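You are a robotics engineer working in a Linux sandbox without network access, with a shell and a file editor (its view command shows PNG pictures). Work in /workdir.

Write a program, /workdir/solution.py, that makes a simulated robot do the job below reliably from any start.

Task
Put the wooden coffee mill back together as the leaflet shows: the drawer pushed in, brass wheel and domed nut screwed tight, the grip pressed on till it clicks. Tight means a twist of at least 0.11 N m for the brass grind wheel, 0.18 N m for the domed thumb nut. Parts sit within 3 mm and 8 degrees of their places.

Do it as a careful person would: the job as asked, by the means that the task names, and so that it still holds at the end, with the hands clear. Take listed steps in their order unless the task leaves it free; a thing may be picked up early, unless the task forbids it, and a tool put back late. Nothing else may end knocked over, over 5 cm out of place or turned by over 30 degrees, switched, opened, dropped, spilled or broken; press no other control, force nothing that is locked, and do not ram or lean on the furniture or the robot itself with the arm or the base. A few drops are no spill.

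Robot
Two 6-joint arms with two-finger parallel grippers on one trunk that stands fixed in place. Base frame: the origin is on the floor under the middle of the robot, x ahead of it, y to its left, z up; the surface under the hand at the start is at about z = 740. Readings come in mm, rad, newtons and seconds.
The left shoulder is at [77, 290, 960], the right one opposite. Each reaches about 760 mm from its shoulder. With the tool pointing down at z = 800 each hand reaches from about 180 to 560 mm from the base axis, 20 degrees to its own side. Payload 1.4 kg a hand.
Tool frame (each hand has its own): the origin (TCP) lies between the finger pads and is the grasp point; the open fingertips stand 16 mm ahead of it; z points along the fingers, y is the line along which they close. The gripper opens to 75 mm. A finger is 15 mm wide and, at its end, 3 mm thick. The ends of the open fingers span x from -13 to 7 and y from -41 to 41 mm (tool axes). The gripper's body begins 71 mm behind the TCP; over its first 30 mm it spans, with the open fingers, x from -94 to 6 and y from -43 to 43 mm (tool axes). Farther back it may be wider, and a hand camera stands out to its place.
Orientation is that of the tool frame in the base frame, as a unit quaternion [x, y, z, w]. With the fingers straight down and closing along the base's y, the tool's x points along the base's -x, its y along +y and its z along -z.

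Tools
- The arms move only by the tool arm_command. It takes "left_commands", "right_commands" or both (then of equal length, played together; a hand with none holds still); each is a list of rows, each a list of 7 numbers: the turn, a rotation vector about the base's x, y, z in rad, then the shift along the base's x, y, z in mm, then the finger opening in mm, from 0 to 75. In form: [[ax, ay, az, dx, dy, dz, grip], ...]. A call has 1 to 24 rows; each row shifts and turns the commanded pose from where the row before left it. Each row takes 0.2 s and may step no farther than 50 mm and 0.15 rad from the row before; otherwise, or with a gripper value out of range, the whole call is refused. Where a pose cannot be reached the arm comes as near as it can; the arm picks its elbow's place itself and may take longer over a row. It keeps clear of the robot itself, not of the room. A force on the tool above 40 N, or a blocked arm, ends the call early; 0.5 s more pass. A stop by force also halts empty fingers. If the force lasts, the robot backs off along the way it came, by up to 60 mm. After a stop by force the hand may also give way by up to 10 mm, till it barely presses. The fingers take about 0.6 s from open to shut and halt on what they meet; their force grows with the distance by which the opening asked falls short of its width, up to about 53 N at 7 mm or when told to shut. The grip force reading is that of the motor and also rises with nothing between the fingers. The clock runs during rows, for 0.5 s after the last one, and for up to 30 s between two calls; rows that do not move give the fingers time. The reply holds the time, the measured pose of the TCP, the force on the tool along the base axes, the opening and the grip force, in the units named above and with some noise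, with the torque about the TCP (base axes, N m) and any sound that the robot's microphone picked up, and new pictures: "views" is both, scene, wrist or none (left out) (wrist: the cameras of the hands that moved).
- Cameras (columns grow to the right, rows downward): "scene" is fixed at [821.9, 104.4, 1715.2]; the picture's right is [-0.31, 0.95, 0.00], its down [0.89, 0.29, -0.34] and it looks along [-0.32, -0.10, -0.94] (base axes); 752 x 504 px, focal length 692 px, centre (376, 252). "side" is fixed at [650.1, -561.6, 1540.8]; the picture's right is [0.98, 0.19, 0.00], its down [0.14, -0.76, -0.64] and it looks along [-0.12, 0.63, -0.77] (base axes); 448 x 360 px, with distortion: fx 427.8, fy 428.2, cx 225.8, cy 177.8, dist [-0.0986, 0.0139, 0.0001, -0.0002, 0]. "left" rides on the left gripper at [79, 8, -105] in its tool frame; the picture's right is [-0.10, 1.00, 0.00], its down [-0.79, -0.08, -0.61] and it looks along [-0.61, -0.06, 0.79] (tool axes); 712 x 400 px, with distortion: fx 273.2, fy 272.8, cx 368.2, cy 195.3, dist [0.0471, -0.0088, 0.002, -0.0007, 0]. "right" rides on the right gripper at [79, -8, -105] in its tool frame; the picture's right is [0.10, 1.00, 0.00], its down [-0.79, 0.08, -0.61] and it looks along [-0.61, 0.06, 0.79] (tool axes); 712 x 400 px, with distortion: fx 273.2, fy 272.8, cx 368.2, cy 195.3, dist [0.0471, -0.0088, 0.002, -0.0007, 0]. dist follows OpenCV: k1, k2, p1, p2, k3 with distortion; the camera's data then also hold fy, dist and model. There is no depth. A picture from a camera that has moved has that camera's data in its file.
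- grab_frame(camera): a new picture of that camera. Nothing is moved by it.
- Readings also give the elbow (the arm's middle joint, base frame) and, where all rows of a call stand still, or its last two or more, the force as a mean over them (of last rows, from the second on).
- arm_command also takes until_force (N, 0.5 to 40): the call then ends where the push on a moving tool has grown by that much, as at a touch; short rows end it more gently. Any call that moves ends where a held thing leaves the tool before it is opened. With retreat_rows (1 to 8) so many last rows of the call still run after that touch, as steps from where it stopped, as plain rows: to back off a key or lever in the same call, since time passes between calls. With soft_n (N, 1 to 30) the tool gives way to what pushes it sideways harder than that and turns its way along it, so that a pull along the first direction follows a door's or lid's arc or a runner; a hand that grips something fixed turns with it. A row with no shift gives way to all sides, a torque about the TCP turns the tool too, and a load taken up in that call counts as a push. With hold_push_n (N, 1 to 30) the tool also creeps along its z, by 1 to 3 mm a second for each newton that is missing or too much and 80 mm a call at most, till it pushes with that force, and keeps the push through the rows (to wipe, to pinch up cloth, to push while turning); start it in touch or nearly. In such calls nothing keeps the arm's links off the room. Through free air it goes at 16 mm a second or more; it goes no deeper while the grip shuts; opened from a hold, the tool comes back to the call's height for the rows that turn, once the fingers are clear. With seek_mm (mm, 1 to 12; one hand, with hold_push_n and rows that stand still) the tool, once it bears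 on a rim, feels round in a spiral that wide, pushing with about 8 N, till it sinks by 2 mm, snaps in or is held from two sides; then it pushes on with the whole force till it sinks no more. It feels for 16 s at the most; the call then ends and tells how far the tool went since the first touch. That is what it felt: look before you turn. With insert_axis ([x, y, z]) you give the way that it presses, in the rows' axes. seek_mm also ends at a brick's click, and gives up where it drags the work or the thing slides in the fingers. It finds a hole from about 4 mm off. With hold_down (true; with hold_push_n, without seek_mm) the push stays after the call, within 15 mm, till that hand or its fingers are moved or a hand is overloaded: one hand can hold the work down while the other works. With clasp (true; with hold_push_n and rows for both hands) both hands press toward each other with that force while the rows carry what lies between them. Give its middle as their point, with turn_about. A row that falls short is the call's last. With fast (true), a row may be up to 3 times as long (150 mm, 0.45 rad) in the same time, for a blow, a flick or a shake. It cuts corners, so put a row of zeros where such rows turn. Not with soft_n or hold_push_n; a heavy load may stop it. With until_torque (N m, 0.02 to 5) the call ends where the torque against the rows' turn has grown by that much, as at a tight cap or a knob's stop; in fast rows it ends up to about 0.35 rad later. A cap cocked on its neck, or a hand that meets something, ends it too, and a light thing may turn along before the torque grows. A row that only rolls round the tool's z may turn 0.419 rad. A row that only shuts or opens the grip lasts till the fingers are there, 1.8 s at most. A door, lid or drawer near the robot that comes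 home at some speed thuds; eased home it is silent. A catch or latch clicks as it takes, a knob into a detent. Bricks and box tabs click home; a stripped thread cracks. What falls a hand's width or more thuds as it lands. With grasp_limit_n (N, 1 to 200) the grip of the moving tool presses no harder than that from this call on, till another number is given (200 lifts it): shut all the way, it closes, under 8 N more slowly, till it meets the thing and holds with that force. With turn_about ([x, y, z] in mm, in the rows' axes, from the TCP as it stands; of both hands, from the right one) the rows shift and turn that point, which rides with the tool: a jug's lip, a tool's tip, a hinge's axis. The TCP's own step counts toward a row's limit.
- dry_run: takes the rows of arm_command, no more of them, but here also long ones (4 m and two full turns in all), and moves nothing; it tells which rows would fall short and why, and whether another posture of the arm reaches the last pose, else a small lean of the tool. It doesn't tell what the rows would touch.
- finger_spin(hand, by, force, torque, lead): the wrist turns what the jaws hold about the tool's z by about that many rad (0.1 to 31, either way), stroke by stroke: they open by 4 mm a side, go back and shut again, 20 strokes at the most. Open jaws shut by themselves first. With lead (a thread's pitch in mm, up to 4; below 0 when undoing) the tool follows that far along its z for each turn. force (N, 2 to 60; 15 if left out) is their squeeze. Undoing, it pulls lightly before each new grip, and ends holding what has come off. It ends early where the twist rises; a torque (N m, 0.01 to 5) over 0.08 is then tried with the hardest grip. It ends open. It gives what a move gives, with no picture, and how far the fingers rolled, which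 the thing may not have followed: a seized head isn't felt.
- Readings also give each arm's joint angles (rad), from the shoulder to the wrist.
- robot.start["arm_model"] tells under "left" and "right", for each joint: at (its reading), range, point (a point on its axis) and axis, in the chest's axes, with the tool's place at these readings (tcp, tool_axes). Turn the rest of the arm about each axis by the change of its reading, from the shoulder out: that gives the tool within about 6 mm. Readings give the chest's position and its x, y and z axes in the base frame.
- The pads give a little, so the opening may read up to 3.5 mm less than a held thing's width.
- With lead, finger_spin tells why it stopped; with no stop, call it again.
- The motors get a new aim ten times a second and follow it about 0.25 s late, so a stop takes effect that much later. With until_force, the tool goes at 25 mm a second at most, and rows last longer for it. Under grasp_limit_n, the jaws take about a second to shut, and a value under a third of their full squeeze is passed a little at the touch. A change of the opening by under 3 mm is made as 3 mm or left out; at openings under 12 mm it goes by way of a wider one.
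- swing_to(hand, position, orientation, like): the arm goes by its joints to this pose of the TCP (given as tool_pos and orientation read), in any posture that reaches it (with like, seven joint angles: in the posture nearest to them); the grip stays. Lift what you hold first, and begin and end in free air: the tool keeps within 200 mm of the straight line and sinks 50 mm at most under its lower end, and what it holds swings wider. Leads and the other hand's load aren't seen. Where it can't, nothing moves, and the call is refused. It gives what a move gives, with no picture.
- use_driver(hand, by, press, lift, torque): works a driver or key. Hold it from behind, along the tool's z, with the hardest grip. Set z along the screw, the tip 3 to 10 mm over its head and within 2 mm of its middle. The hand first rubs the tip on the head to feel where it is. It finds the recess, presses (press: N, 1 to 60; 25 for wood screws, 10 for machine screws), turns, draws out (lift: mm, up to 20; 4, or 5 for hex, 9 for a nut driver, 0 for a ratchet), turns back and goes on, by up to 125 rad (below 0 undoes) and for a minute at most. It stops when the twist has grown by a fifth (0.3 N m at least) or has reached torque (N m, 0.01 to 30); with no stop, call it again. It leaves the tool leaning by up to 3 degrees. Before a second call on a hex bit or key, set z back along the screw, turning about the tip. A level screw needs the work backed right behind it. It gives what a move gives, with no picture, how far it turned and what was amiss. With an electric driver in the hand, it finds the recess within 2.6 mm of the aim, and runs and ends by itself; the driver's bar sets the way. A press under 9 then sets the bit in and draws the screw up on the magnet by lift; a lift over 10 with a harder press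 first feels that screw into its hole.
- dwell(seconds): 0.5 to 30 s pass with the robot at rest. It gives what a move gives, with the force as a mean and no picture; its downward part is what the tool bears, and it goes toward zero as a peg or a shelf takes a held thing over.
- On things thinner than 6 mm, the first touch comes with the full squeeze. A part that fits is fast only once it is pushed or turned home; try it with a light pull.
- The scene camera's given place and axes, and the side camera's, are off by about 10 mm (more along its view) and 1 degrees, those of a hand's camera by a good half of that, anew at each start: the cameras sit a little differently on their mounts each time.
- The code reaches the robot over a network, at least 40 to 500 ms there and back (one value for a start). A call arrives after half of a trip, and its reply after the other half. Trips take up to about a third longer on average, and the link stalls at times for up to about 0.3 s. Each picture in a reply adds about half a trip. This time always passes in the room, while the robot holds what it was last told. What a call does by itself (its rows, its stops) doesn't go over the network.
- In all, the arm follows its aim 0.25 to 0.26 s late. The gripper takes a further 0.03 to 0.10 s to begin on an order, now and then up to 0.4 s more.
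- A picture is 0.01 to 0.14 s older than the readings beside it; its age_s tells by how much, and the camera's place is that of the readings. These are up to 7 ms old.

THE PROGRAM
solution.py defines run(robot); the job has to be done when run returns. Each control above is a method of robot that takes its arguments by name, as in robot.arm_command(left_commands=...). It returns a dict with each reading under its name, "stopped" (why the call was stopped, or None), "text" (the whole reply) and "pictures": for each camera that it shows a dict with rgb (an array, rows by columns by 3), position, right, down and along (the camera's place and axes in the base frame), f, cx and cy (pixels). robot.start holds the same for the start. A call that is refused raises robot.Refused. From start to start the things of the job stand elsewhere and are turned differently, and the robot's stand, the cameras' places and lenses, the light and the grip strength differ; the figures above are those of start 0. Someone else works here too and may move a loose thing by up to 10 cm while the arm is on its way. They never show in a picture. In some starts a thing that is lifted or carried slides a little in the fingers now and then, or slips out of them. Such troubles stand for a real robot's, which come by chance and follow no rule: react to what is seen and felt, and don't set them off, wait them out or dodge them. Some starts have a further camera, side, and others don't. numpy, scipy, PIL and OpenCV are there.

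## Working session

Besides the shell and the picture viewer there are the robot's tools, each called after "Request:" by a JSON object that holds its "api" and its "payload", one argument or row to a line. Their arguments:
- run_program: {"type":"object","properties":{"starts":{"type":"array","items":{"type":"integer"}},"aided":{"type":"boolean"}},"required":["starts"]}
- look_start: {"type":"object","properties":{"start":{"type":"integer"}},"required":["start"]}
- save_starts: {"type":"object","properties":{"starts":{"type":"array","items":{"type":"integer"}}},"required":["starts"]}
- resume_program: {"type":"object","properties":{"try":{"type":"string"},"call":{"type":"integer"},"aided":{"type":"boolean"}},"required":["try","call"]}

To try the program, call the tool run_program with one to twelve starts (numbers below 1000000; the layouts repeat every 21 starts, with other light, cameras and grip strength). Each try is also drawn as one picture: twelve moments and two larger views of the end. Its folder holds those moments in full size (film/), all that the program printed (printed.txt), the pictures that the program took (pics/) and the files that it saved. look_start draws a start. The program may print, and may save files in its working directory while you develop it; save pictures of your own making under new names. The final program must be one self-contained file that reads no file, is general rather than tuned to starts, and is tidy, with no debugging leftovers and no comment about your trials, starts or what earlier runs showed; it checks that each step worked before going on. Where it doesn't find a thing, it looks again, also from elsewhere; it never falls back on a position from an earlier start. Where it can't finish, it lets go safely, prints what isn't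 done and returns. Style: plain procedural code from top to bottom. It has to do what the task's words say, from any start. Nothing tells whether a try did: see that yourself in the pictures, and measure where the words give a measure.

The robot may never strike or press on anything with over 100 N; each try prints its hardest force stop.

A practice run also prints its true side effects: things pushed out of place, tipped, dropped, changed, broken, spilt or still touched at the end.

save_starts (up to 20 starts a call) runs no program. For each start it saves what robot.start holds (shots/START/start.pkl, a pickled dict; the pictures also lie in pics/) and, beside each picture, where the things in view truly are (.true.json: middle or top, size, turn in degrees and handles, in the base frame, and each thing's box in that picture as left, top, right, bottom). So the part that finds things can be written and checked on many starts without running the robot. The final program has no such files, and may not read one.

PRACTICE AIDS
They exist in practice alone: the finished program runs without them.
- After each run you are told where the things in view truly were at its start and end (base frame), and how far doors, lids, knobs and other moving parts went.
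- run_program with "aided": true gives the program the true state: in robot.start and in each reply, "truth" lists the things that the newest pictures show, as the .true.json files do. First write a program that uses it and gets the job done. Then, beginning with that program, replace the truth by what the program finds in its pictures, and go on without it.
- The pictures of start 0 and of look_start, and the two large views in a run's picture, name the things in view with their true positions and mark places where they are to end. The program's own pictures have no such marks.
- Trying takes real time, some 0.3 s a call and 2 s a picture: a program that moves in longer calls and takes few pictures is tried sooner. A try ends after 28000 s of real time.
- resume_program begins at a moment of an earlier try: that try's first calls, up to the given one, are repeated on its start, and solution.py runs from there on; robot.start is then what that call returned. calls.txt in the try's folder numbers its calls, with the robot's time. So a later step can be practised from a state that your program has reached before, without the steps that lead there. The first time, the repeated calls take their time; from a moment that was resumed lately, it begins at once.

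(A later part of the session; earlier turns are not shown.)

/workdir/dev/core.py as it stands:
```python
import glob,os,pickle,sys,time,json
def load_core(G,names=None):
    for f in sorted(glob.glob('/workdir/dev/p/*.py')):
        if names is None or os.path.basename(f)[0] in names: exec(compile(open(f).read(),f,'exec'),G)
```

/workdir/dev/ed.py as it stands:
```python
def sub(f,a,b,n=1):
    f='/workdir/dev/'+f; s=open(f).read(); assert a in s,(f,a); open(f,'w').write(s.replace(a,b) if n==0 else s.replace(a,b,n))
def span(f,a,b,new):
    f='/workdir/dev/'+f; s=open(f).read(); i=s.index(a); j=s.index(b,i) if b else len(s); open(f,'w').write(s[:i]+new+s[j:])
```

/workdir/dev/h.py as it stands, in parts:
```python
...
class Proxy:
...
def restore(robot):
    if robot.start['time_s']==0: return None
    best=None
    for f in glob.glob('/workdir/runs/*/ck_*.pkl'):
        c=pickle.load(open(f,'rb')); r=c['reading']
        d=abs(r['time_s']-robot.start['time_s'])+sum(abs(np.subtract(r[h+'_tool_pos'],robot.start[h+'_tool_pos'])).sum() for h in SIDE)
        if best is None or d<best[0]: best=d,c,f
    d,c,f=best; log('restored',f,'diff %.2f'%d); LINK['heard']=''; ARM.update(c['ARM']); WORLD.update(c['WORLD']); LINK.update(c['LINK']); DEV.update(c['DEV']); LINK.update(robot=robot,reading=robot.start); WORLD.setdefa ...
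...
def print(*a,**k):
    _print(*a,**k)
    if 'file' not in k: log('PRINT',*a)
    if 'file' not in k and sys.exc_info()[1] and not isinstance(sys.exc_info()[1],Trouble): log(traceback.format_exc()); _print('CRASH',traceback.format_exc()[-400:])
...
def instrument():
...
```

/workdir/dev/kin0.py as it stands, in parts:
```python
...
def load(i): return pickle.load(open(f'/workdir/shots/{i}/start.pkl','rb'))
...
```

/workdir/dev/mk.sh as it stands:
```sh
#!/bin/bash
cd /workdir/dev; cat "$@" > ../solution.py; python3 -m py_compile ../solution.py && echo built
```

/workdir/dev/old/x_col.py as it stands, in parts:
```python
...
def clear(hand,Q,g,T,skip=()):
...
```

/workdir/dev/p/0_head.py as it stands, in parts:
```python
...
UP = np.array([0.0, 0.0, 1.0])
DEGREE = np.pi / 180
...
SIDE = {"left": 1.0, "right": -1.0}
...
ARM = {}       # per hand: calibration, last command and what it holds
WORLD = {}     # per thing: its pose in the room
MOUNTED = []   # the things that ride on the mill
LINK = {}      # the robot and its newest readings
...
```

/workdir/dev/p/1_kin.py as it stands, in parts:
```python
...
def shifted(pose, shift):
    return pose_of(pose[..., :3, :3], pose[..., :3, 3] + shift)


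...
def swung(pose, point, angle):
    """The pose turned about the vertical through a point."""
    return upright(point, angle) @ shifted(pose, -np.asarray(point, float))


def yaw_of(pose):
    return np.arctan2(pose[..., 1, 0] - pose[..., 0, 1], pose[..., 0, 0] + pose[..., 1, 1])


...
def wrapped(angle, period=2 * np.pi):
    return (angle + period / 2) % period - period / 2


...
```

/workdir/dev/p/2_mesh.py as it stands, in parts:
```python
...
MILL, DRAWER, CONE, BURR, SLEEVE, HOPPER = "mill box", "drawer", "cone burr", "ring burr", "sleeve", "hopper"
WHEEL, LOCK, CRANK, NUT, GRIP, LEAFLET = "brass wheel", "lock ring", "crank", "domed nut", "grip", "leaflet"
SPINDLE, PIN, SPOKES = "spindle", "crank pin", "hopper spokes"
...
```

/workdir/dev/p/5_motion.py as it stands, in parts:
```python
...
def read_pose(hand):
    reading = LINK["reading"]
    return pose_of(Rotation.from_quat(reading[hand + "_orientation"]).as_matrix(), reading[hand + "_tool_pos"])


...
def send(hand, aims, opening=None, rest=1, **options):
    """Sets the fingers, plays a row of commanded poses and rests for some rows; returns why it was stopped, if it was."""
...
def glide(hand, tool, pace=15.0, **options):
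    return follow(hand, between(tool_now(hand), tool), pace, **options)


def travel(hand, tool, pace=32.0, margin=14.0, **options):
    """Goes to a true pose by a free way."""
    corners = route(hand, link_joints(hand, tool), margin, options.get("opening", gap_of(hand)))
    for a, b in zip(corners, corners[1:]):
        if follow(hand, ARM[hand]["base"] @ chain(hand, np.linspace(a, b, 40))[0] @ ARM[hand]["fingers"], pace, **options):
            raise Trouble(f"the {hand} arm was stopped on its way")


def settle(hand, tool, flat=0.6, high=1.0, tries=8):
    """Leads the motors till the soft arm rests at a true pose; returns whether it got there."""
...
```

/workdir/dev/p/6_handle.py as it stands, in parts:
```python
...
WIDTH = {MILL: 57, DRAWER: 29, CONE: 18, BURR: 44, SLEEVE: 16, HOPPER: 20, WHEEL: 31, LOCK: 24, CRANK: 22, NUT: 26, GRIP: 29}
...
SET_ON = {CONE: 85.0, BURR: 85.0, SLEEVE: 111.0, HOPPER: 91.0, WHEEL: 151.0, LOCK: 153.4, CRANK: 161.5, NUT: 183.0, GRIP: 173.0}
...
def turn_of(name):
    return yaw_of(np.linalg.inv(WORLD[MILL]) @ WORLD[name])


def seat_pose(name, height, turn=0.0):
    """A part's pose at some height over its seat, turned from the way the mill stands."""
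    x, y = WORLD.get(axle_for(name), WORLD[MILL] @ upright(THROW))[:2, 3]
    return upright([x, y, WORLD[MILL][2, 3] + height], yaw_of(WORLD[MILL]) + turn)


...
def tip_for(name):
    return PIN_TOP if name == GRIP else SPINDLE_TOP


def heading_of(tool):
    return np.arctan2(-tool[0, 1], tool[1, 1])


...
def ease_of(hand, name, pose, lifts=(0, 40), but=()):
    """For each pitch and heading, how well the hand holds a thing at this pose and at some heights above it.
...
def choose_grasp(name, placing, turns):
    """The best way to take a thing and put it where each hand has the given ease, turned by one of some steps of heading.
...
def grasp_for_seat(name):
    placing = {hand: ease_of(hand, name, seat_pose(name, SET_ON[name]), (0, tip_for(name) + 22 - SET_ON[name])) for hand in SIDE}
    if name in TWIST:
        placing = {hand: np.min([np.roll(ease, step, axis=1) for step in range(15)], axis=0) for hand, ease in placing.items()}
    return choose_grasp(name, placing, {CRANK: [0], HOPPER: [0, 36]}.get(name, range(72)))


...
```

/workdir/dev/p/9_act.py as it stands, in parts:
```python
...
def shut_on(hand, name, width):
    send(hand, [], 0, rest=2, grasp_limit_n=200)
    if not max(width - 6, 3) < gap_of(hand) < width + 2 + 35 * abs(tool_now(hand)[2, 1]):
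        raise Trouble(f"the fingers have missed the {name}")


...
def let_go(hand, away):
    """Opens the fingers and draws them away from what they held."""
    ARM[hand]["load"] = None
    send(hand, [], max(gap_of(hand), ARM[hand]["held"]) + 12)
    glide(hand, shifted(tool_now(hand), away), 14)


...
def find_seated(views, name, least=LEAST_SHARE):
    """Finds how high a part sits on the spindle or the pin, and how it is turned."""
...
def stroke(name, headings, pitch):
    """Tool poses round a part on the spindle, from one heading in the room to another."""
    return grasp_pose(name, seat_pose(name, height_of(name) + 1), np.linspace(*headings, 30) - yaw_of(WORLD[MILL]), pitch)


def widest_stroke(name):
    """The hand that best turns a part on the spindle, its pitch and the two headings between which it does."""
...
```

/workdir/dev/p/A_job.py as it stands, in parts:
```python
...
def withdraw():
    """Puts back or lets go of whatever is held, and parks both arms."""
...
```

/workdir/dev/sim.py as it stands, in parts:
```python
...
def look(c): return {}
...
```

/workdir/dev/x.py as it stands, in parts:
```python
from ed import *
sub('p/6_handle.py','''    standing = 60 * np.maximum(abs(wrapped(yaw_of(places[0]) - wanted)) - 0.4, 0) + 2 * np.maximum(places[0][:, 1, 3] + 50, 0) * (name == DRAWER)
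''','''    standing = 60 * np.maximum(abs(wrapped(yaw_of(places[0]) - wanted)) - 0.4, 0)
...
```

Request:
{"api": "run_program", "payload": {
  "starts": [218,219,220,221,223,224,226,228,229,230]
}}

```text
start 218: the simulator could not run this start; take another

start 219: the program ran to its end; ended at 1502 s after 587 calls; force stops 0; side effects: none; picture: runs/080_start219/film.png
truly, at the start (base frame, mm): table mill box middle [483.0, -19.0, 835.0], turned 82.0 degrees; cone burr middle [612.0, -36.0, 753.0], turned 112.0 degrees; ring burr middle [439.0, -134.0, 750.0], turned 74.0 degrees; white sleeve middle [565.0, -184.0, 751.0], turned 92.0 degrees; green hopper middle [471.0, -228.0, 764.0], turned 83.0 degrees; red lock ring middle [440.0, 207.0, 744.0], turned 82.0 degrees; black crank middle [504.0, 142.0, 751.0], turned 98.0 degrees; grounds tray middle [644.0, -218.0, 759.0], turned 28.0 degrees; brass grind wheel middle [426.0, 112.0, 746.0], turned 100.0 degrees; domed thumb nut middle [693.0, 45.0, 751.0], turned 114.0 degrees; wooden crank grip middle [567.0, 108.0, 759.0], turned 73.0 degrees; leaflet middle [261.0, -620.0, 873.0], turned 90.0 degrees; blue clock rim middle [490.0, -415.0, 749.0], turned 90.0 degrees; tide clock case middle [515.0, -620.0, 760.0], turned 90.0 degrees; deck board middle [380.0, 730.0, 747.0], turned 180.0 degrees
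truly, at the end (base frame, mm): table mill box middle [471.0, -36.0, 835.0], turned 68.0 degrees; cone burr middle [471.0, -36.0, 838.0], turned 98.0 degrees; ring burr middle [471.0, -35.0, 835.0], turned 28.0 degrees; white sleeve middle [470.0, -36.0, 862.0], turned 131.0 degrees; green hopper middle [471.0, -35.0, 855.0], turned 67.0 degrees; red lock ring middle [470.0, -36.0, 897.0], turned 57.0 degrees; black crank middle [485.0, -1.0, 912.0], turned 67.0 degrees; grounds tray middle [489.0, -44.0, 773.0], turned 68.0 degrees; brass grind wheel middle [471.0, -36.0, 887.0], turned 142.0 degrees; domed thumb nut middle [471.0, -36.0, 928.0], turned 114.0 degrees; wooden crank grip middle [501.0, 36.0, 927.0], turned 62.0 degrees; blue clock rim middle [490.0, -415.0, 749.0], turned 90.0 degrees; leaflet middle [261.0, -620.0, 873.0], turned 90.0 degrees; red clock hand middle [633.0, -393.0, 746.0], turned 160.0 degrees; tide clock case middle [515.0, -620.0, 760.0], turned 90.0 degrees; clock cell middle [644.0, -485.0, 755.0], turned 90.0 degrees

start 220: the program ran to its end; ended at 1920 s after 709 calls; force stops 0; side effects: none; picture: runs/080_start220/film.png
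truly, at the start (base frame, mm): table mill box middle [529.0, -2.0, 835.0], turned 101.0 degrees; cone burr middle [494.0, -127.0, 753.0], turned 94.0 degrees; ring burr middle [435.0, -148.0, 750.0], turned 78.0 degrees; white sleeve middle [557.0, -231.0, 751.0], turned 117.0 degrees; green hopper middle [444.0, -238.0, 764.0], turned 93.0 degrees; red lock ring middle [449.0, 195.0, 744.0], turned 72.0 degrees; black crank middle [531.0, 158.0, 751.0], turned 63.0 degrees; grounds tray middle [714.0, -161.0, 759.0], turned -15.0 degrees; brass grind wheel middle [426.0, 119.0, 746.0], turned 105.0 degrees; domed thumb nut middle [642.0, 97.0, 751.0], turned 60.0 degrees; wooden crank grip middle [513.0, 285.0, 759.0], turned 72.0 degrees; leaflet middle [286.0, -4.0, 873.0], turned 90.0 degrees; leaflet middle [261.0, -620.0, 873.0], turned 90.0 degrees; blue clock rim middle [490.0, -415.0, 749.0], turned 90.0 degrees; tide clock case middle [515.0, -620.0, 760.0], turned 90.0 degrees; clock cell middle [644.0, -485.0, 755.0], turned 90.0 degrees
truly, at the end (base frame, mm): table mill box middle [524.0, -2.0, 835.0], turned 100.0 degrees; cone burr middle [524.0, -2.0, 838.0], turned 89.0 degrees; ring burr middle [524.0, -2.0, 835.0], turned 118.0 degrees; white sleeve middle [525.0, -2.0, 862.0], turned 120.0 degrees; green hopper middle [524.0, -3.0, 855.0], turned 102.0 degrees; red lock ring middle [524.0, -3.0, 897.0], turned 53.0 degrees; black crank middle [517.0, 35.0, 912.0], turned 99.0 degrees; grounds tray middle [544.0, 1.0, 773.0], turned 100.0 degrees; brass grind wheel middle [524.0, -2.0, 887.0], turned 160.0 degrees; domed thumb nut middle [524.0, -2.0, 928.0], turned 52.0 degrees; wooden crank grip middle [511.0, 75.0, 928.0], turned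 41.0 degrees; blue clock rim middle [490.0, -415.0, 749.0], turned 90.0 degrees; leaflet middle [261.0, -620.0, 873.0], turned 90.0 degrees; red clock hand middle [634.0, -393.0, 746.0], turned 160.0 degrees; clock cell middle [644.0, -485.0, 755.0], turned 90.0 degrees; tide clock case middle [515.0, -620.0, 760.0], turned 90.0 degrees
Trying again, as the drawer is not where it was.
Trying again, as the fingers have missed the drawer.

start 221: the program ran to its end; ended at 1619 s after 593 calls; force stops 0; side effects: none; picture: runs/080_start221/film.png
truly, at the start (base frame, mm): table mill box middle [465.0, -23.0, 835.0], turned 92.0 degrees; cone burr middle [505.0, -138.0, 753.0], turned 68.0 degrees; ring burr middle [427.0, -175.0, 750.0], turned 81.0 degrees; white sleeve middle [517.0, -215.0, 751.0], turned 93.0 degrees; green hopper middle [449.0, -265.0, 764.0], turned 90.0 degrees; red lock ring middle [477.0, 229.0, 744.0], turned 105.0 degrees; black crank middle [570.0, 153.0, 751.0], turned 89.0 degrees; grounds tray middle [638.0, -147.0, 759.0], turned 14.0 degrees; brass grind wheel middle [442.0, 122.0, 746.0], turned 120.0 degrees; domed thumb nut middle [571.0, 30.0, 751.0], turned 83.0 degrees; wooden crank grip middle [722.0, 130.0, 759.0], turned 101.0 degrees; leaflet middle [282.0, -23.0, 873.0], turned 88.0 degrees; blue clock rim middle [490.0, -415.0, 749.0], turned 90.0 degrees
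truly, at the end (base frame, mm): table mill box middle [479.0, -33.0, 835.0], turned 76.0 degrees; cone burr middle [479.0, -33.0, 838.0], turned 56.0 degrees; ring burr middle [479.0, -32.0, 835.0], turned 29.0 degrees; white sleeve middle [479.0, -32.0, 862.0], turned 92.0 degrees; green hopper middle [479.0, -33.0, 855.0], turned 77.0 degrees; red lock ring middle [478.0, -33.0, 897.0], turned 72.0 degrees; black crank middle [487.0, 4.0, 912.0], turned 77.0 degrees; grounds tray middle [499.0, -38.0, 773.0], turned 76.0 degrees; brass grind wheel middle [479.0, -33.0, 887.0], turned 156.0 degrees; domed thumb nut middle [479.0, -33.0, 928.0], turned 138.0 degrees; wooden crank grip middle [496.0, 43.0, 927.0], turned 87.0 degrees; blue clock rim middle [490.0, -415.0, 749.0], turned 90.0 degrees; leaflet middle [261.0, -620.0, 873.0], turned 90.0 degrees; red clock hand middle [633.0, -393.0, 746.0], turned 160.0 degrees; tide clock case middle [515.0, -620.0, 760.0], turned 90.0 degrees; clock cell middle [644.0, -485.0, 755.0], turned 90.0 degrees

start 223: the program ran to its end; ended at 1526 s after 590 calls; force stops 0; side effects: none; picture: runs/080_start223/film.png
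truly, at the start (base frame, mm): table mill box middle [451.0, 3.0, 835.0], turned 79.0 degrees; cone burr middle [550.0, -119.0, 753.0], turned 114.0 degrees; ring burr middle [462.0, -121.0, 750.0], turned 72.0 degrees; white sleeve middle [508.0, -208.0, 751.0], turned 72.0 degrees; green hopper middle [418.0, -241.0, 764.0], turned 86.0 degrees; red lock ring middle [482.0, 211.0, 744.0], turned 112.0 degrees; black crank middle [527.0, 186.0, 751.0], turned 90.0 degrees; grounds tray middle [751.0, -80.0, 759.0], turned 13.0 degrees; brass grind wheel middle [400.0, 143.0, 746.0], turned 83.0 degrees; domed thumb nut middle [633.0, 20.0, 751.0], turned 63.0 degrees; wooden crank grip middle [723.0, 72.0, 759.0], turned 104.0 degrees; leaflet middle [261.0, -620.0, 873.0], turned 90.0 degrees; blue clock rim middle [490.0, -415.0, 749.0], turned 90.0 degrees; deck board middle [380.0, 730.0, 747.0], turned 180.0 degrees; tide clock case middle [515.0, -620.0, 760.0], turned 90.0 degrees
truly, at the end (base frame, mm): table mill box middle [451.0, 3.0, 835.0], turned 79.0 degrees; cone burr middle [451.0, 2.0, 838.0], turned 150.0 degrees; ring burr middle [451.0, 3.0, 835.0], turned 16.0 degrees; white sleeve middle [451.0, 3.0, 862.0], turned 110.0 degrees; green hopper middle [451.0, 3.0, 855.0], turned 79.0 degrees; red lock ring middle [450.0, 2.0, 897.0], turned 94.0 degrees; black crank middle [457.0, 40.0, 912.0], turned 80.0 degrees; grounds tray middle [471.0, -2.0, 773.0], turned 79.0 degrees; brass grind wheel middle [451.0, 3.0, 887.0], turned 123.0 degrees; domed thumb nut middle [451.0, 3.0, 928.0], turned 87.0 degrees; wooden crank grip middle [465.0, 80.0, 927.0], turned 99.0 degrees; blue clock rim middle [490.0, -415.0, 749.0], turned 90.0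 degrees; leaflet middle [261.0, -620.0, 873.0], turned 90.0 degrees; tide clock case middle [515.0, -620.0, 760.0], turned 90.0 degrees; red clock hand middle [633.0, -393.0, 746.0], turned 160.0 degrees; clock cell middle [644.0, -485.0, 755.0], turned 90.0 degrees

start 224: the program ran to its end; ended at 1858 s after 685 calls; force stops 0; side effects: none; picture: runs/080_start224/film.png
truly, at the start (base frame, mm): table mill box middle [446.0, -6.0, 835.0], turned 83.0 degrees; cone burr middle [639.0, -38.0, 753.0], turned 118.0 degrees; ring burr middle [451.0, -120.0, 750.0], turned 76.0 degrees; white sleeve middle [533.0, -230.0, 751.0], turned 100.0 degrees; green hopper middle [430.0, -224.0, 764.0], turned 71.0 degrees; red lock ring middle [415.0, 237.0, 744.0], turned 113.0 degrees; black crank middle [508.0, 143.0, 751.0], turned 122.0 degrees; grounds tray middle [616.0, -181.0, 759.0], turned -12.0 degrees; brass grind wheel middle [434.0, 129.0, 746.0], turned 116.0 degrees; domed thumb nut middle [562.0, 1.0, 751.0], turned 104.0 degrees; wooden crank grip middle [750.0, 128.0, 759.0], turned 120.0 degrees; leaflet middle [261.0, -620.0, 873.0], turned 90.0 degrees; blue clock rim middle [490.0, -415.0, 749.0], turned 90.0 degrees; deck board middle [380.0, 730.0, 747.0], turned 180.0 degrees; tide clock case middle [515.0, -620.0, 760.0], turned 90.0 degrees
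truly, at the end (base frame, mm): table mill box middle [443.0, -8.0, 835.0], turned 79.0 degrees; cone burr middle [443.0, -8.0, 838.0], turned 101.0 degrees; ring burr middle [443.0, -8.0, 835.0], turned 59.0 degrees; white sleeve middle [443.0, -8.0, 862.0], turned 118.0 degrees; green hopper middle [443.0, -8.0, 855.0], turned 80.0 degrees; red lock ring middle [442.0, -9.0, 897.0], turned 79.0 degrees; black crank middle [448.0, 29.0, 912.0], turned 81.0 degrees; grounds tray middle [463.0, -13.0, 773.0], turned 79.0 degrees; brass grind wheel middle [443.0, -8.0, 887.0], turned 150.0 degrees; domed thumb nut middle [443.0, -8.0, 928.0], turned 151.0 degrees; wooden crank grip middle [454.0, 69.0, 927.0], turned 104.0 degrees; blue clock rim middle [490.0, -415.0, 749.0], turned 90.0 degrees; leaflet middle [261.0, -620.0, 873.0], turned 90.0 degrees; red clock hand middle [633.0, -393.0, 746.0], turned 160.0 degrees; tide clock case middle [515.0, -620.0, 760.0], turned 90.0 degrees; clock cell middle [644.0, -485.0, 755.0], turned 90.0 degrees
Trying again, as the crank slipped out of the fingers.
Trying again, as the crank slipped out of the fingers.

start 226: the program ran to its end; ended at 1586 s after 620 calls; force stops 0; side effects: none; picture: runs/080_start226/film.png
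truly, at the start (base frame, mm): table mill box middle [464.0, 1.0, 835.0], turned 79.0 degrees; cone burr middle [519.0, -112.0, 753.0], turned 83.0 degrees; ring burr middle [442.0, -120.0, 750.0], turned 75.0 degrees; white sleeve middle [571.0, -117.0, 751.0], turned 87.0 degrees; green hopper middle [464.0, -222.0, 764.0], turned 92.0 degrees; red lock ring middle [430.0, 227.0, 744.0], turned 110.0 degrees; black crank middle [542.0, 176.0, 751.0], turned 94.0 degrees; grounds tray middle [718.0, -129.0, 759.0], turned -5.0 degrees; brass grind wheel middle [444.0, 144.0, 746.0], turned 87.0 degrees; domed thumb nut middle [605.0, 92.0, 751.0], turned 76.0 degrees; wooden crank grip middle [533.0, 281.0, 759.0], turned 125.0 degrees; leaflet middle [261.0, -620.0, 873.0], turned 90.0 degrees; leaflet middle [266.0, 1.0, 873.0], turned 89.0 degrees; blue clock rim middle [490.0, -415.0, 749.0], turned 90.0 degrees; tide clock case middle [515.0, -620.0, 760.0], turned 90.0 degrees; clock cell middle [644.0, -485.0, 755.0], turned 90.0 degrees
truly, at the end (base frame, mm): table mill box middle [464.0, 1.0, 835.0], turned 79.0 degrees; cone burr middle [463.0, 1.0, 838.0], turned 104.0 degrees; ring burr middle [463.0, 1.0, 835.0], turned 69.0 degrees; white sleeve middle [463.0, 1.0, 862.0], turned 108.0 degrees; green hopper middle [463.0, 1.0, 855.0], turned 79.0 degrees; red lock ring middle [463.0, 0.0, 897.0], turned 80.0 degrees; black crank middle [472.0, 38.0, 912.0], turned 77.0 degrees; grounds tray middle [484.0, -4.0, 773.0], turned 79.0 degrees; brass grind wheel middle [464.0, 1.0, 887.0], turned 120.0 degrees; domed thumb nut middle [464.0, 1.0, 928.0], turned 62.0 degrees; wooden crank grip middle [481.0, 77.0, 927.0], turned 99.0 degrees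; blue clock rim middle [490.0, -415.0, 749.0], turned 90.0 degrees; leaflet middle [261.0, -620.0, 873.0], turned 90.0 degrees; red clock hand middle [634.0, -393.0, 746.0], turned 160.0 degrees; tide clock case middle [515.0, -620.0, 760.0], turned 90.0 degrees; clock cell middle [644.0, -485.0, 755.0], turned 90.0 degrees
Trying again, as the hopper slipped out of the fingers.

start 228: the program ran to its end; ended at 1710 s after 676 calls; force stops 0; side effects: none; picture: runs/080_start228/film.png
truly, at the start (base frame, mm): table mill box middle [455.0, 8.0, 835.0], turned 84.0 degrees; cone burr middle [606.0, -44.0, 753.0], turned 65.0 degrees; ring burr middle [450.0, -113.0, 750.0], turned 92.0 degrees; white sleeve middle [534.0, -182.0, 751.0], turned 77.0 degrees; green hopper middle [441.0, -228.0, 764.0], turned 79.0 degrees; red lock ring middle [407.0, 204.0, 744.0], turned 111.0 degrees; black crank middle [511.0, 188.0, 751.0], turned 72.0 degrees; grounds tray middle [711.0, -83.0, 759.0], turned 10.0 degrees; brass grind wheel middle [431.0, 126.0, 746.0], turned 59.0 degrees; domed thumb nut middle [705.0, 9.0, 751.0], turned 127.0 degrees; wooden crank grip middle [631.0, 97.0, 759.0], turned 76.0 degrees; leaflet middle [261.0, -10.0, 873.0], turned 90.0 degrees; leaflet middle [261.0, -620.0, 873.0], turned 90.0 degrees; blue clock rim middle [490.0, -415.0, 749.0], turned 90.0 degrees; tide clock case middle [515.0, -620.0, 760.0], turned 90.0 degrees
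truly, at the end (base frame, mm): table mill box middle [455.0, 5.0, 835.0], turned 83.0 degrees; cone burr middle [456.0, 6.0, 838.0], turned 60.0 degrees; ring burr middle [456.0, 6.0, 835.0], turned 75.0 degrees; white sleeve middle [456.0, 6.0, 862.0], turned 105.0 degrees; green hopper middle [456.0, 6.0, 855.0], turned 83.0 degrees; red lock ring middle [456.0, 5.0, 897.0], turned 86.0 degrees; black crank middle [460.0, 43.0, 912.0], turned 83.0 degrees; grounds tray middle [476.0, 3.0, 773.0], turned 84.0 degrees; brass grind wheel middle [455.0, 5.0, 887.0], turned 97.0 degrees; domed thumb nut middle [455.0, 5.0, 928.0], turned 105.0 degrees; wooden crank grip middle [464.0, 83.0, 927.0], turned 70.0 degrees; blue clock rim middle [490.0, -415.0, 749.0], turned 90.0 degrees; leaflet middle [261.0, -620.0, 873.0], turned 90.0 degrees; red clock hand middle [633.0, -393.0, 746.0], turned 160.0 degrees; tide clock case middle [515.0, -620.0, 760.0], turned 90.0 degrees; clock cell middle [644.0, -485.0, 755.0], turned 90.0 degrees
Trying again, as the sleeve slipped out of the fingers.

start 229: the program ran to its end; ended at 1726 s after 634 calls; force stops 0; side effects: none; picture: runs/080_start229/film.png
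truly, at the start (base frame, mm): table mill box middle [462.0, 5.0, 835.0], turned 97.0 degrees; cone burr middle [571.0, -46.0, 753.0], turned 65.0 degrees; ring burr middle [457.0, -118.0, 750.0], turned 116.0 degrees; white sleeve middle [540.0, -137.0, 751.0], turned 93.0 degrees; green hopper middle [435.0, -239.0, 764.0], turned 55.0 degrees; red lock ring middle [462.0, 193.0, 744.0], turned 74.0 degrees; black crank middle [528.0, 184.0, 751.0], turned 97.0 degrees; grounds tray middle [631.0, -182.0, 759.0], turned -27.0 degrees; brass grind wheel middle [436.0, 123.0, 746.0], turned 94.0 degrees; domed thumb nut middle [623.0, 84.0, 751.0], turned 114.0 degrees; wooden crank grip middle [546.0, 285.0, 759.0], turned 55.0 degrees; leaflet middle [261.0, -620.0, 873.0], turned 90.0 degrees; blue clock rim middle [490.0, -415.0, 749.0], turned 90.0 degrees; tide clock case middle [515.0, -620.0, 760.0], turned 90.0 degrees; deck board middle [380.0, 730.0, 747.0], turned 180.0 degrees; clock cell middle [644.0, -485.0, 755.0], turned 90.0 degrees
truly, at the end (base frame, mm): table mill box middle [464.0, -1.0, 835.0], turned 97.0 degrees; cone burr middle [464.0, 0.0, 838.0], turned 29.0 degrees; ring burr middle [464.0, -1.0, 835.0], turned 102.0 degrees; white sleeve middle [464.0, 0.0, 862.0], turned 122.0 degrees; green hopper middle [464.0, 0.0, 855.0], turned 97.0 degrees; red lock ring middle [463.0, -1.0, 897.0], turned 64.0 degrees; black crank middle [457.0, 37.0, 912.0], turned 99.0 degrees; grounds tray middle [485.0, 1.0, 773.0], turned 97.0 degrees; brass grind wheel middle [464.0, -1.0, 887.0], turned 131.0 degrees; domed thumb nut middle [464.0, -1.0, 928.0], turned 76.0 degrees; wooden crank grip middle [451.0, 76.0, 927.0], turned 26.0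 degrees; blue clock rim middle [490.0, -415.0, 749.0], turned 90.0 degrees; leaflet middle [261.0, -620.0, 873.0], turned 90.0 degrees; tide clock case middle [515.0, -620.0, 760.0], turned 90.0 degrees; red clock hand middle [633.0, -393.0, 746.0], turned 160.0 degrees; clock cell middle [644.0, -485.0, 755.0], turned 90.0 degrees

start 230: the program ran to its end; ended at 1630 s after 658 calls; force stops 0; side effects: none; picture: runs/080_start230/film.png
truly, at the start (base frame, mm): table mill box middle [446.0, 5.0, 835.0], turned 81.0 degrees; cone burr middle [489.0, -102.0, 753.0], turned 102.0 degrees; ring burr middle [431.0, -118.0, 750.0], turned 87.0 degrees; white sleeve middle [533.0, -261.0, 751.0], turned 113.0 degrees; green hopper middle [454.0, -231.0, 764.0], turned 108.0 degrees; red lock ring middle [473.0, 234.0, 744.0], turned 97.0 degrees; black crank middle [551.0, 169.0, 751.0], turned 96.0 degrees; grounds tray middle [726.0, -54.0, 759.0], turned -33.0 degrees; brass grind wheel middle [442.0, 125.0, 746.0], turned 112.0 degrees; domed thumb nut middle [683.0, 113.0, 751.0], turned 66.0 degrees; wooden crank grip middle [677.0, 215.0, 759.0], turned 89.0 degrees; leaflet middle [261.0, -620.0, 873.0], turned 90.0 degrees; blue clock rim middle [490.0, -415.0, 749.0], turned 90.0 degrees; deck board middle [380.0, 730.0, 747.0], turned 180.0 degrees; tide clock case middle [515.0, -620.0, 760.0], turned 90.0 degrees; deck board middle [380.0, 820.0, 747.0], turned 180.0 degrees
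truly, at the end (base frame, mm): table mill box middle [445.0, 6.0, 835.0], turned 74.0 degrees; cone burr middle [445.0, 6.0, 838.0], turned 104.0 degrees; ring burr middle [444.0, 6.0, 835.0], turned 72.0 degrees; white sleeve middle [445.0, 7.0, 862.0], turned 171.0 degrees; green hopper middle [445.0, 7.0, 855.0], turned -106.0 degrees; red lock ring middle [445.0, 6.0, 897.0], turned 81.0 degrees; black crank middle [456.0, 42.0, 912.0], turned 72.0 degrees; grounds tray middle [465.0, 0.0, 773.0], turned 74.0 degrees; brass grind wheel middle [445.0, 6.0, 887.0], turned 151.0 degrees; domed thumb nut middle [445.0, 6.0, 928.0], turned 49.0 degrees; wooden crank grip middle [468.0, 81.0, 928.0], turned 73.0 degrees; blue clock rim middle [490.0, -415.0, 749.0], turned 90.0 degrees; leaflet middle [261.0, -620.0, 873.0], turned 90.0 degrees; tide clock case middle [515.0, -620.0, 760.0], turned 90.0 degrees; red clock hand middle [633.0, -393.0, 746.0], turned 160.0 degrees; clock cell middle [644.0, -485.0, 755.0], turned 90.0 degrees
```

```bash
cd /workdir/dev; cat > t92.py <<'E'
from lay import *; load_core(globals())
for f in sorted(glob.glob('/workdir/runs/07[2789]*/ck_sleeve.pkl'),key=lambda f:int(f.split('_start')[1].split('/')[0])%21):
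    c=pickle.load(open(f,'rb')); ARM.clear(); ARM.update(c['ARM']); WORLD.clear(); WORLD.update(c['WORLD']); MOUNTED[:]=c['MOUNTED']; LINK.update(reading=c['reading'],heard='')
    if HOPPER not in WORLD: continue
    for h in SIDE: ARM[h]['avoid']=np.inf
    name=HOPPER; s=int(f.split('_start')[1].split('/')[0])
    placing = {hand: ease_of(hand, name, seat_pose(name, SET_ON[name]), (0, tip_for(name) + 22 - SET_ON[name])) for hand in SIDE}
    near=0 if abs(turn_of(name))<np.pi/2 else 36
    a,b=choose_grasp(name,placing,[near]),choose_grasp(name,placing,[36-near])
    sys.stdout.write('L%d %d hop %.0f mill %.0f  near %.0f %s hd %.0f | flip %.0f %s hd %.0f %s\n'%(s%21,s,np.degrees(yaw_of(WORLD[name])),np.degrees(yaw_of(WORLD[MILL])),a[0],a[1],np.degrees(heading_of(a[2])),b[0],b[1],np.degrees(heading_of(b[2])),'<<<' if b[0]>a[0] else ''))
E
python3 t92.py
```

```text
L0 105 hop -87 mill 102  near 117 right hd 73 | flip -1010 left hd -52 
L0 126 hop 93 mill 102  near 117 right hd 73 | flip -1010 left hd 128 
L0 84 hop 93 mill 101  near 118 right hd 73 | flip -1010 left hd 128 
L1 127 hop 90 mill 85  near 121 right hd 75 | flip -1010 left hd 125 
L1 106 hop -90 mill 85  near 121 right hd 75 | flip -1010 left hd -55 
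L1 85 hop 90 mill 85  near 121 right hd 75 | flip -1010 left hd 125 
L2 107 hop -72 mill 76  near 120 right hd 83 | flip 120 right hd -72 <<<
L2 128 hop -72 mill 75  near 120 right hd 83 | flip 120 right hd -72 <<<
L3 129 hop -81 mill 83  near 121 right hd 84 | flip 114 right hd -76 
L3 108 hop -81 mill 83  near 120 right hd 84 | flip 114 right hd -81 
L3 87 hop 99 mill 83  near 121 right hd 84 | flip 114 right hd -76 
L4 109 hop -90 mill 94  near 120 right hd 75 | flip -1010 left hd -55 
L4 130 hop -90 mill 93  near 120 right hd 75 | flip -1010 left hd -55 
L5 110 hop -104 mill 72  near 124 right hd 66 | flip 108 right hd -84 
L5 131 hop 76 mill 71  near 124 right hd 66 | flip 108 right hd -84 
L6 111 hop -100 mill 97  near 120 right hd 60 | flip -1010 left hd -65 
L6 132 hop -100 mill 98  near 119 right hd 60 | flip -1010 left hd -65 
L7 112 hop 95 mill 102  near 117 right hd 75 | flip -1010 left hd 130 
L7 133 hop 94 mill 102  near 117 right hd 74 | flip -1010 left hd 129 
L8 92 hop -100 mill 102  near 116 right hd 60 | flip -1010 left hd -65 
L9 135 hop -97 mill 69  near 125 right hd 73 | flip 113 right hd -87 
L10 115 hop -88 mill 97  near 118 right hd 67 | flip -1010 left hd -53 
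L11 116 hop 90 mill 76  near 123 right hd 75 | flip 117 right hd -85 
L12 96 hop -85 mill 78  near 123 right hd 80 | flip 107 right hd -75 
L12 138 hop -78 mill 78  near 122 right hd 82 | flip 119 right hd -73 
L13 118 hop -95 mill 80  near 123 right hd 70 | flip 113 right hd -85 
L13 97 hop 86 mill 80  near 123 right hd 71 | flip 113 right hd -84 
L14 119 hop -109 mill 80  near 124 right hd 56 | flip -1010 left hd -74 
L15 120 hop 110 mill 105  near 120 left hd -55 | flip 102 right hd -75 
L16 100 hop -88 mill 79  near 123 right hd 77 | flip 111 right hd -83 
L17 122 hop 116 mill 75  near 113 right hd 86 | flip 123 right hd -69 <<<
L18 123 hop -101 mill 84  near 123 right hd 64 | flip -1010 left hd -66 
L18 102 hop -102 mill 83  near 123 right hd 63 | flip -1010 left hd -67 
L19 124 hop 55 mill 96  near 121 right hd 40 | flip -1010 left hd 90 
L19 103 hop -124 mill 99  near 120 right hd 41 | flip -1010 left hd -89 
L20 104 hop -75 mill 75  near 121 right hd 85 | flip 110 right hd -70 
L20 125 hop -71 mill 75  near 120 right hd 84 | flip 121 right hd -71 <<<
```

```bash
cd /workdir/dev; python3 - <<'E'
from ed import *
sub('p/6_handle.py',"""    return choose_grasp(name, placing, {CRANK: [0], HOPPER: [0, 36]}.get(name, range(72)))
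""","""    if name == HOPPER:
        # It fits either way round, and is turned the shorter way if that is easy.
        shorter = choose_grasp(name, placing, [36 * (abs(turn_of(name)) > np.pi / 2)])
        return shorter if shorter[0] > 100 else choose_grasp(name, placing, [0, 36])
    return choose_grasp(name, placing, [0] if name == CRANK else range(72))
""")
E
grep -E "twist True" ../runs/079_start126/log.txt; grep -n "twist" ../runs/079_start126/trace.txt | tail -3 | cut -c1-250;  sed -n 1,12p ../runs/079_start126/calls.txt | cut -c1-200; grep -n "trace" h.py | cut -c1-400
```

```text
[421]   twist True  
[425]   twist True  
[586]   twist True  
[590]   twist True  
435:582 twist g r 21 t 1502.6 [482.1 -24.8 937.8] hd 28 p 34 lag [-5.1  1.8 -0.3] 2.2 F [-0.8  0.2  0.7] gap 24.8 51.2
439:586 twist g r 21 t 1515.4 [483.2 -27.3 934.9] hd 38 p 34 lag [-5.   0.2 -2.7] 11.7 F [-0.1  0.1 -0.1] gap 24.5 48.5
443:590 twist g r 21 t 1526.2 [484.7 -31.3 937.6] hd 63 p 34 lag [-4.6 -2.7  0.1] 17.1 F [ 0.5  1.  -0.9] gap 24.1 49.9
1 2.0 s arm_command
2 4.0 s arm_command
3 7.2 s arm_command
4 9.4 s arm_command
5 10.2 s swing_to
6 11.0 s swing_to
7 11.0 s grab_frame
8 11.6 s grab_frame
9 15.4 s arm_command
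10 15.5 s grab_frame
11 18.6 s arm_command
12 18.6 s grab_frame
2:import pickle,glob,os,time,sys,traceback
70:LOG=open('log.txt','a',buffering=1); TRACE=open('trace.txt','a',buffering=1)
76:    if 'file' not in k and sys.exc_info()[1] and not isinstance(sys.exc_info()[1],Trouble): log(traceback.format_exc()); _print('CRASH',traceback.format_exc()[-400:])
```

```bash
cd /workdir/dev; cat e22.py; grep -n "CK" ../runs/079_start126/log.txt; sed -n 1,68p h.py | cut -c1-220 | grep -n -i -A12 "class\|def ck\|def resume"| head -70
```

```text
real_run=run
def run(robot):
    robot=Proxy(robot); done=restore(robot); DEV['aided']=bool(DEV['truth']); instrument()
    if done is None: begin(robot)
    def cal():
        attempt(survey); LINK['first']=WORLD[MILL]
        if DEV['aided']:
            LINK['robot'].grab_frame(camera='scene'); T=true_world(); G=WORLD[MILL]@np.linalg.inv(T[MILL])
            log('survey errors',np.array([np.linalg.norm((WORLD[n]-G@T[n])[:2,3]) if n in WORLD and n in T else -1 for n in PARTS]))
    steps=[('drawer',lambda:fit_drawer(LINK['first']),())]+[(n.replace(' ','_'),fit_part,(n,)) for n in PARTS[1:]]
    names=[s[0] for s in steps]; name='cal'
    try:
        if done is None: cal(); checkpoint('cal')
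        for name,f,a in steps[names.index(done)+1 if done in names else 0:]:
            attempt(f,*a); checkpoint(name)
        withdraw(); print('DONE',DEV['calls'])
    except Exception: print('FAILED in',name,DEV['calls'],traceback.format_exc()[-300:])
    import resource; log('rss',resource.getrusage(0).ru_maxrss//1000,'cpu',time.process_time())
51:[81] CK cal call 81 t 184.1 cpu 54
103:[151] CK drawer call 151 t 346.0 cpu 75
191:[222] CK cone_burr call 222 t 516.8 cpu 157
218:[263] CK ring_burr call 263 t 588.8 cpu 159
246:[299] CK sleeve call 299 t 659.1 cpu 162
272:[336] CK hopper call 336 t 731.0 cpu 166
306:[430] CK brass_wheel call 430 t 1055.1 cpu 170
329:[460] CK lock_ring call 460 t 1107.2 cpu 174
352:[493] CK crank call 493 t 1165.1 cpu 179
390:[598] CK domed_nut call 598 t 1534.5 cpu 188
415:[639] CK grip call 639 t 1613.3 cpu 194
19:class Proxy:
20-    def __init__(s,r): s.r=r; s.start=r.start; s.Refused=r.Refused; note_truth(r.start)
21-    def __getattr__(s,k):
22-        def f(**kw):
23-            DEV['calls']+=1; r=getattr(s.r,k)(**kw); note_truth(r)
24-            if r.get('stopped') and 'torque grew' not in r['stopped']: print('   [%d] STOP'%DEV['calls'],str(r['stopped'])[:140]); log('STOP',r['stopped'])
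25-            ex={k:v for k,v in r.items() if k not in('pictures','text','truth','stopped','time_s','taken','stops so far','chest position','chest axes') and not k.startswith(('left_','right_')) and 'joints allow' not in k
26-            if k=='arm_command':
27-                h='left' if 'left_commands' in kw else 'right'; old=LINK['reading']; LINK['reading']=r; T=tool_now(h); d=step_between(ARM[h]['aim'],read_pose(h)); LINK['reading']=old
28-                print(DEV['calls'],sys._getframe(2).f_code.co_name,sys._getframe(3).f_code.co_name,h[0],len(kw[h+'_commands']),'t',r['time_s'],T[:3,3],tdesc(T),'lag',d[:3],'%.1f'%np.degrees(np.linalg.norm(d[3:])),'F',np.
29-            if ex: log('EXTRA',str(ex)[:400])
30-            return r
31-        return f
```

```bash
cd /workdir/dev; cat > e27.py <<'E'
def run(robot):
    robot=Proxy(robot); done=restore(robot); instrument()
    name=WHEEL if done=='brass_wheel' else NUT; key='brass grind wheel' if name==WHEEL else 'domed thumb nut'
    hand,pitch,first,last=widest_stroke(name); withdraw()
    tool=stroke(name,(first,last),pitch)[12]
    travel(hand,shifted(tool,42*UP),opening=WIDTH[name]+12,rest=2); find_seated([look(hand)],name)
    tool=stroke(name,(first,last),pitch)[12]; glide(hand,tool,8); settle(hand,tool,1,1,3)
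    def yaws():
        out={}
        for cam in ('scene',hand):
            t=robot.grab_frame(camera=cam).get('truth') or []
            t=t.get('things',t) if isinstance(t,dict) else t
            out.update({x['name']:x['yaw'] for x in t})
        return out.get(key),out.get('table mill box')
    print(name,'before',yaws())
    shut_on(hand,name,WIDTH[name]); h0=heading_of(read_pose(hand))
    for sign,count in ((-1,9),(1,26)):
        for k in range(count):
            send(hand,[swung(ARM[hand]['aim'],WORLD[SPINDLE][:3,3],sign*0.7*DEGREE)],rest=3); r=LINK['reading']
            M=np.array(r[hand+'_torque'])+np.cross((read_pose(hand)[:3,3]-WORLD[SPINDLE][:3,3])*[1,1,0]*0,r[hand+'_force'])
            print('%+d aim %.1f motor %.1f Mz %.2f'%(sign,np.degrees(wrapped(heading_of(ARM[hand]['aim'])-h0)),np.degrees(wrapped(heading_of(read_pose(hand))-h0)),M[2]),yaws() if k%3==2 else '')
    let_go(hand,45*UP)
E
./mk.sh p/*.py h.py e27.py; sed -n '/^def restore/,/^def /p' h.py | cut -c1-200
```

```text
built
def restore(robot):
    if robot.start['time_s']==0: return None
    best=None
    for f in glob.glob('/workdir/runs/*/ck_*.pkl'):
        c=pickle.load(open(f,'rb')); r=c['reading']
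        d=abs(r['time_s']-robot.start['time_s'])+sum(abs(np.subtract(r[h+'_tool_pos'],robot.start[h+'_tool_pos'])).sum() for h in SIDE)
        if best is None or d<best[0]: best=d,c,f
    d,c,f=best; log('restored',f,'diff %.2f'%d); LINK['heard']=''; ARM.update(c['ARM']); WORLD.update(c['WORLD']); LINK.update(c['LINK']); DEV.update(c['DEV']); LINK.update(robot=robot,reading=robot.s
def overlay(v,poses=None,g=0.7):
```

Request:
{"api": "resume_program", "payload": {
  "try": "079_start126",
  "call": 430,
  "aided": true
}}

```text
start 126: the program ran to its end; ended at 1130 s after 72 calls; force stops 0; side effects: none; picture: runs/081_start126/film.png
truly, at the start (base frame, mm): table mill box middle [503.0, -16.0, 835.0], turned 102.0 degrees; cone burr middle [523.0, -135.0, 753.0], turned 94.0 degrees; ring burr middle [442.0, -133.0, 750.0], turned 84.0 degrees; white sleeve middle [674.0, -105.0, 751.0], turned 97.0 degrees; green hopper middle [447.0, -230.0, 764.0], turned 93.0 degrees; red lock ring middle [395.0, 284.0, 744.0], turned 73.0 degrees; black crank middle [516.0, 160.0, 751.0], turned 61.0 degrees; grounds tray middle [744.0, -86.0, 759.0], turned -12.0 degrees; brass grind wheel middle [427.0, 97.0, 746.0], turned 78.0 degrees; domed thumb nut middle [619.0, -1.0, 751.0], turned 74.0 degrees; wooden crank grip middle [489.0, 257.0, 759.0], turned 98.0 degrees; leaflet middle [271.0, 70.0, 873.0], turned 78.0 degrees; blue clock rim middle [490.0, -415.0, 749.0], turned 90.0 degrees; leaflet middle [261.0, -620.0, 873.0], turned 90.0 degrees; red clock hand middle [634.0, -393.0, 746.0], turned 160.0 degrees
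truly, at the end (base frame, mm): table mill box middle [487.0, -15.0, 835.0], turned 101.0 degrees; cone burr middle [487.0, -14.0, 838.0], turned 77.0 degrees; ring burr middle [487.0, -14.0, 835.0], turned 99.0 degrees; white sleeve middle [487.0, -14.0, 862.0], turned 110.0 degrees; green hopper middle [487.0, -14.0, 855.0], turned 102.0 degrees; red lock ring middle [395.0, 284.0, 744.0], turned 73.0 degrees; black crank middle [516.0, 160.0, 751.0], turned 61.0 degrees; grounds tray middle [507.0, -11.0, 773.0], turned 101.0 degrees; brass grind wheel middle [487.0, -15.0, 887.0], turned 160.0 degrees; domed thumb nut middle [619.0, -1.0, 751.0], turned 74.0 degrees; wooden crank grip middle [489.0, 257.0, 759.0], turned 98.0 degrees; leaflet middle [271.0, 70.0, 873.0], turned 78.0 degrees; deck board middle [380.0, 730.0, 747.0], turned 180.0 degrees; blue clock rim middle [490.0, -415.0, 749.0], turned 90.0 degrees; red clock hand middle [634.0, -393.0, 746.0], turned 160.0 degrees
brass wheel before (155.0, 102.0)
-1 aim -0.5 motor 0.1 Mz 0.22 
-1 aim -1.2 motor -0.0 Mz 0.30 
-1 aim -1.9 motor -0.2 Mz 0.31 (155.0, 102.0)
-1 aim -2.6 motor -0.5 Mz 0.46 
-1 aim -3.3 motor -0.7 Mz 0.45 
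-1 aim -4.0 motor -1.1 Mz 0.52 (155.0, 102.0)
-1 aim -4.7 motor -1.9 Mz 0.52 
-1 aim -5.4 motor -2.7 Mz 0.50 
-1 aim -6.1 motor -2.8 Mz 0.57 (154.0, 101.0)
+1 aim -5.4 motor -3.3 Mz 0.46 
+1 aim -4.7 motor -3.3 Mz 0.33 
+1 aim -4.0 motor -3.1 Mz 0.27 (154.0, 101.0)
+1 aim -3.3 motor -3.0 Mz 0.09 
+1 aim -2.6 motor -3.0 Mz 0.01 
+1 aim -1.9 motor -2.7 Mz -0.08 (154.0, 101.0)
+1 aim -1.2 motor -2.4 Mz -0.09 
+1 aim -0.5 motor -1.7 Mz -0.16 
+1 aim 0.2 motor -1.1 Mz -0.13 (155.0, 101.0)
+1 aim 0.9 motor -0.6 Mz -0.18 
+1 aim 1.6 motor 0.1 Mz -0.19 
+1 aim 2.3 motor 1.1 Mz -0.05 (155.0, 101.0)
+1 aim 3.0 motor 1.9 Mz -0.11 
+1 aim 3.7 motor 2.5 Mz -0.03 
+1 aim 4.4 motor 3.3 Mz -0.05 (155.0, 101.0)
+1 aim 5.1 motor 3.8 Mz -0.11 
+1 aim 5.8 motor 4.6 Mz -0.11 
+1 aim 6.5 motor 5.1 Mz -0.17 (156.0, 101.0)
+1 aim 7.2 motor 5.6 Mz -0.12 
+1 aim 7.9 motor 6.2 Mz -0.17 
+1 aim 8.6 motor 7.1 Mz -0.17 (157.0, 101.0)
+1 aim 9.3 motor 7.6 Mz -0.18 
+1 aim 10.0 motor 8.5 Mz -0.14 
+1 aim 10.7 motor 9.3 Mz -0.18 (159.0, 101.0)
+1 aim 11.4 motor 10.1 Mz -0.19 
+1 aim 12.1 motor 10.6 Mz -0.21
```

Request:
{"api": "resume_program", "payload": {
  "try": "079_start126",
  "call": 598,
  "aided": true
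}}

```text
start 126: the program ran to its end; ended at 1602 s after 69 calls; force stops 0; side effects: none; picture: runs/082_start126/film.png
truly, at the start (base frame, mm): table mill box middle [503.0, -16.0, 835.0], turned 102.0 degrees; cone burr middle [523.0, -135.0, 753.0], turned 94.0 degrees; ring burr middle [442.0, -133.0, 750.0], turned 84.0 degrees; white sleeve middle [674.0, -105.0, 751.0], turned 97.0 degrees; green hopper middle [447.0, -230.0, 764.0], turned 93.0 degrees; red lock ring middle [395.0, 284.0, 744.0], turned 73.0 degrees; black crank middle [516.0, 160.0, 751.0], turned 61.0 degrees; grounds tray middle [744.0, -86.0, 759.0], turned -12.0 degrees; brass grind wheel middle [427.0, 97.0, 746.0], turned 78.0 degrees; domed thumb nut middle [619.0, -1.0, 751.0], turned 74.0 degrees; wooden crank grip middle [489.0, 257.0, 759.0], turned 98.0 degrees; leaflet middle [271.0, 70.0, 873.0], turned 78.0 degrees; blue clock rim middle [490.0, -415.0, 749.0], turned 90.0 degrees; leaflet middle [261.0, -620.0, 873.0], turned 90.0 degrees; red clock hand middle [634.0, -393.0, 746.0], turned 160.0 degrees
truly, at the end (base frame, mm): table mill box middle [488.0, -14.0, 835.0], turned 102.0 degrees; cone burr middle [488.0, -14.0, 838.0], turned 79.0 degrees; ring burr middle [489.0, -14.0, 835.0], turned 101.0 degrees; white sleeve middle [488.0, -14.0, 862.0], turned 110.0 degrees; green hopper middle [488.0, -14.0, 855.0], turned 103.0 degrees; red lock ring middle [488.0, -14.0, 897.0], turned 112.0 degrees; black crank middle [536.0, 91.0, 750.0], turned 9.0 degrees; grounds tray middle [508.0, -10.0, 773.0], turned 102.0 degrees; brass grind wheel middle [488.0, -14.0, 887.0], turned 155.0 degrees; domed thumb nut middle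 [488.0, -14.0, 928.0], turned 121.0 degrees; wooden crank grip middle [489.0, 257.0, 759.0], turned 98.0 degrees; leaflet middle [269.0, 68.0, 873.0], turned 78.0 degrees; deck board middle [380.0, 730.0, 747.0], turned 180.0 degrees
domed nut before (106.0, 102.0)
-1 aim -0.5 motor -0.0 Mz 0.07 
-1 aim -1.2 motor -0.2 Mz 0.16 
-1 aim -1.9 motor -0.6 Mz 0.24 (106.0, 102.0)
-1 aim -2.6 motor -0.7 Mz 0.18 
-1 aim -3.3 motor -1.9 Mz 0.18 
-1 aim -4.0 motor -2.3 Mz 0.16 (106.0, 102.0)
-1 aim -4.7 motor -3.2 Mz 0.16 
-1 aim -5.4 motor -4.0 Mz 0.17 
-1 aim -6.1 motor -4.7 Mz 0.15 (106.0, 102.0)
+1 aim -5.4 motor -4.9 Mz 0.02 
+1 aim -4.7 motor -4.7 Mz -0.03 
+1 aim -4.0 motor -4.7 Mz -0.15 (106.0, 102.0)
+1 aim -3.3 motor -4.6 Mz -0.21 
+1 aim -2.6 motor -3.8 Mz -0.21 
+1 aim -1.9 motor -3.6 Mz -0.19 (107.0, 102.0)
+1 aim -1.2 motor -2.5 Mz -0.22 
+1 aim -0.5 motor -1.7 Mz -0.21 
+1 aim 0.2 motor -1.0 Mz -0.21 (109.0, 102.0)
+1 aim 0.9 motor -0.4 Mz -0.20 
+1 aim 1.6 motor 0.3 Mz -0.21 
+1 aim 2.3 motor 0.8 Mz -0.19 (111.0, 102.0)
+1 aim 3.0 motor 1.6 Mz -0.18 
+1 aim 3.7 motor 2.4 Mz -0.20 
+1 aim 4.4 motor 3.3 Mz -0.18 (114.0, 102.0)
+1 aim 5.1 motor 3.7 Mz -0.19 
+1 aim 5.8 motor 4.6 Mz -0.18 
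+1 aim 6.5 motor 5.5 Mz -0.22 (116.0, 102.0)
+1 aim 7.2 motor 6.1 Mz -0.16 
+1 aim 7.9 motor 6.8 Mz -0.18 
+1 aim 8.6 motor 7.4 Mz -0.17 (118.0, 102.0)
+1 aim 9.3 motor 8.1 Mz -0.17 
+1 aim 10.0 motor 8.6 Mz -0.17 
+1 aim 10.7 motor 9.6 Mz -0.15 (120.0, 102.0)
+1 aim 11.4 motor 10.4 Mz -0.17 
+1 aim 12.1 motor 10.7 Mz -0.13
```

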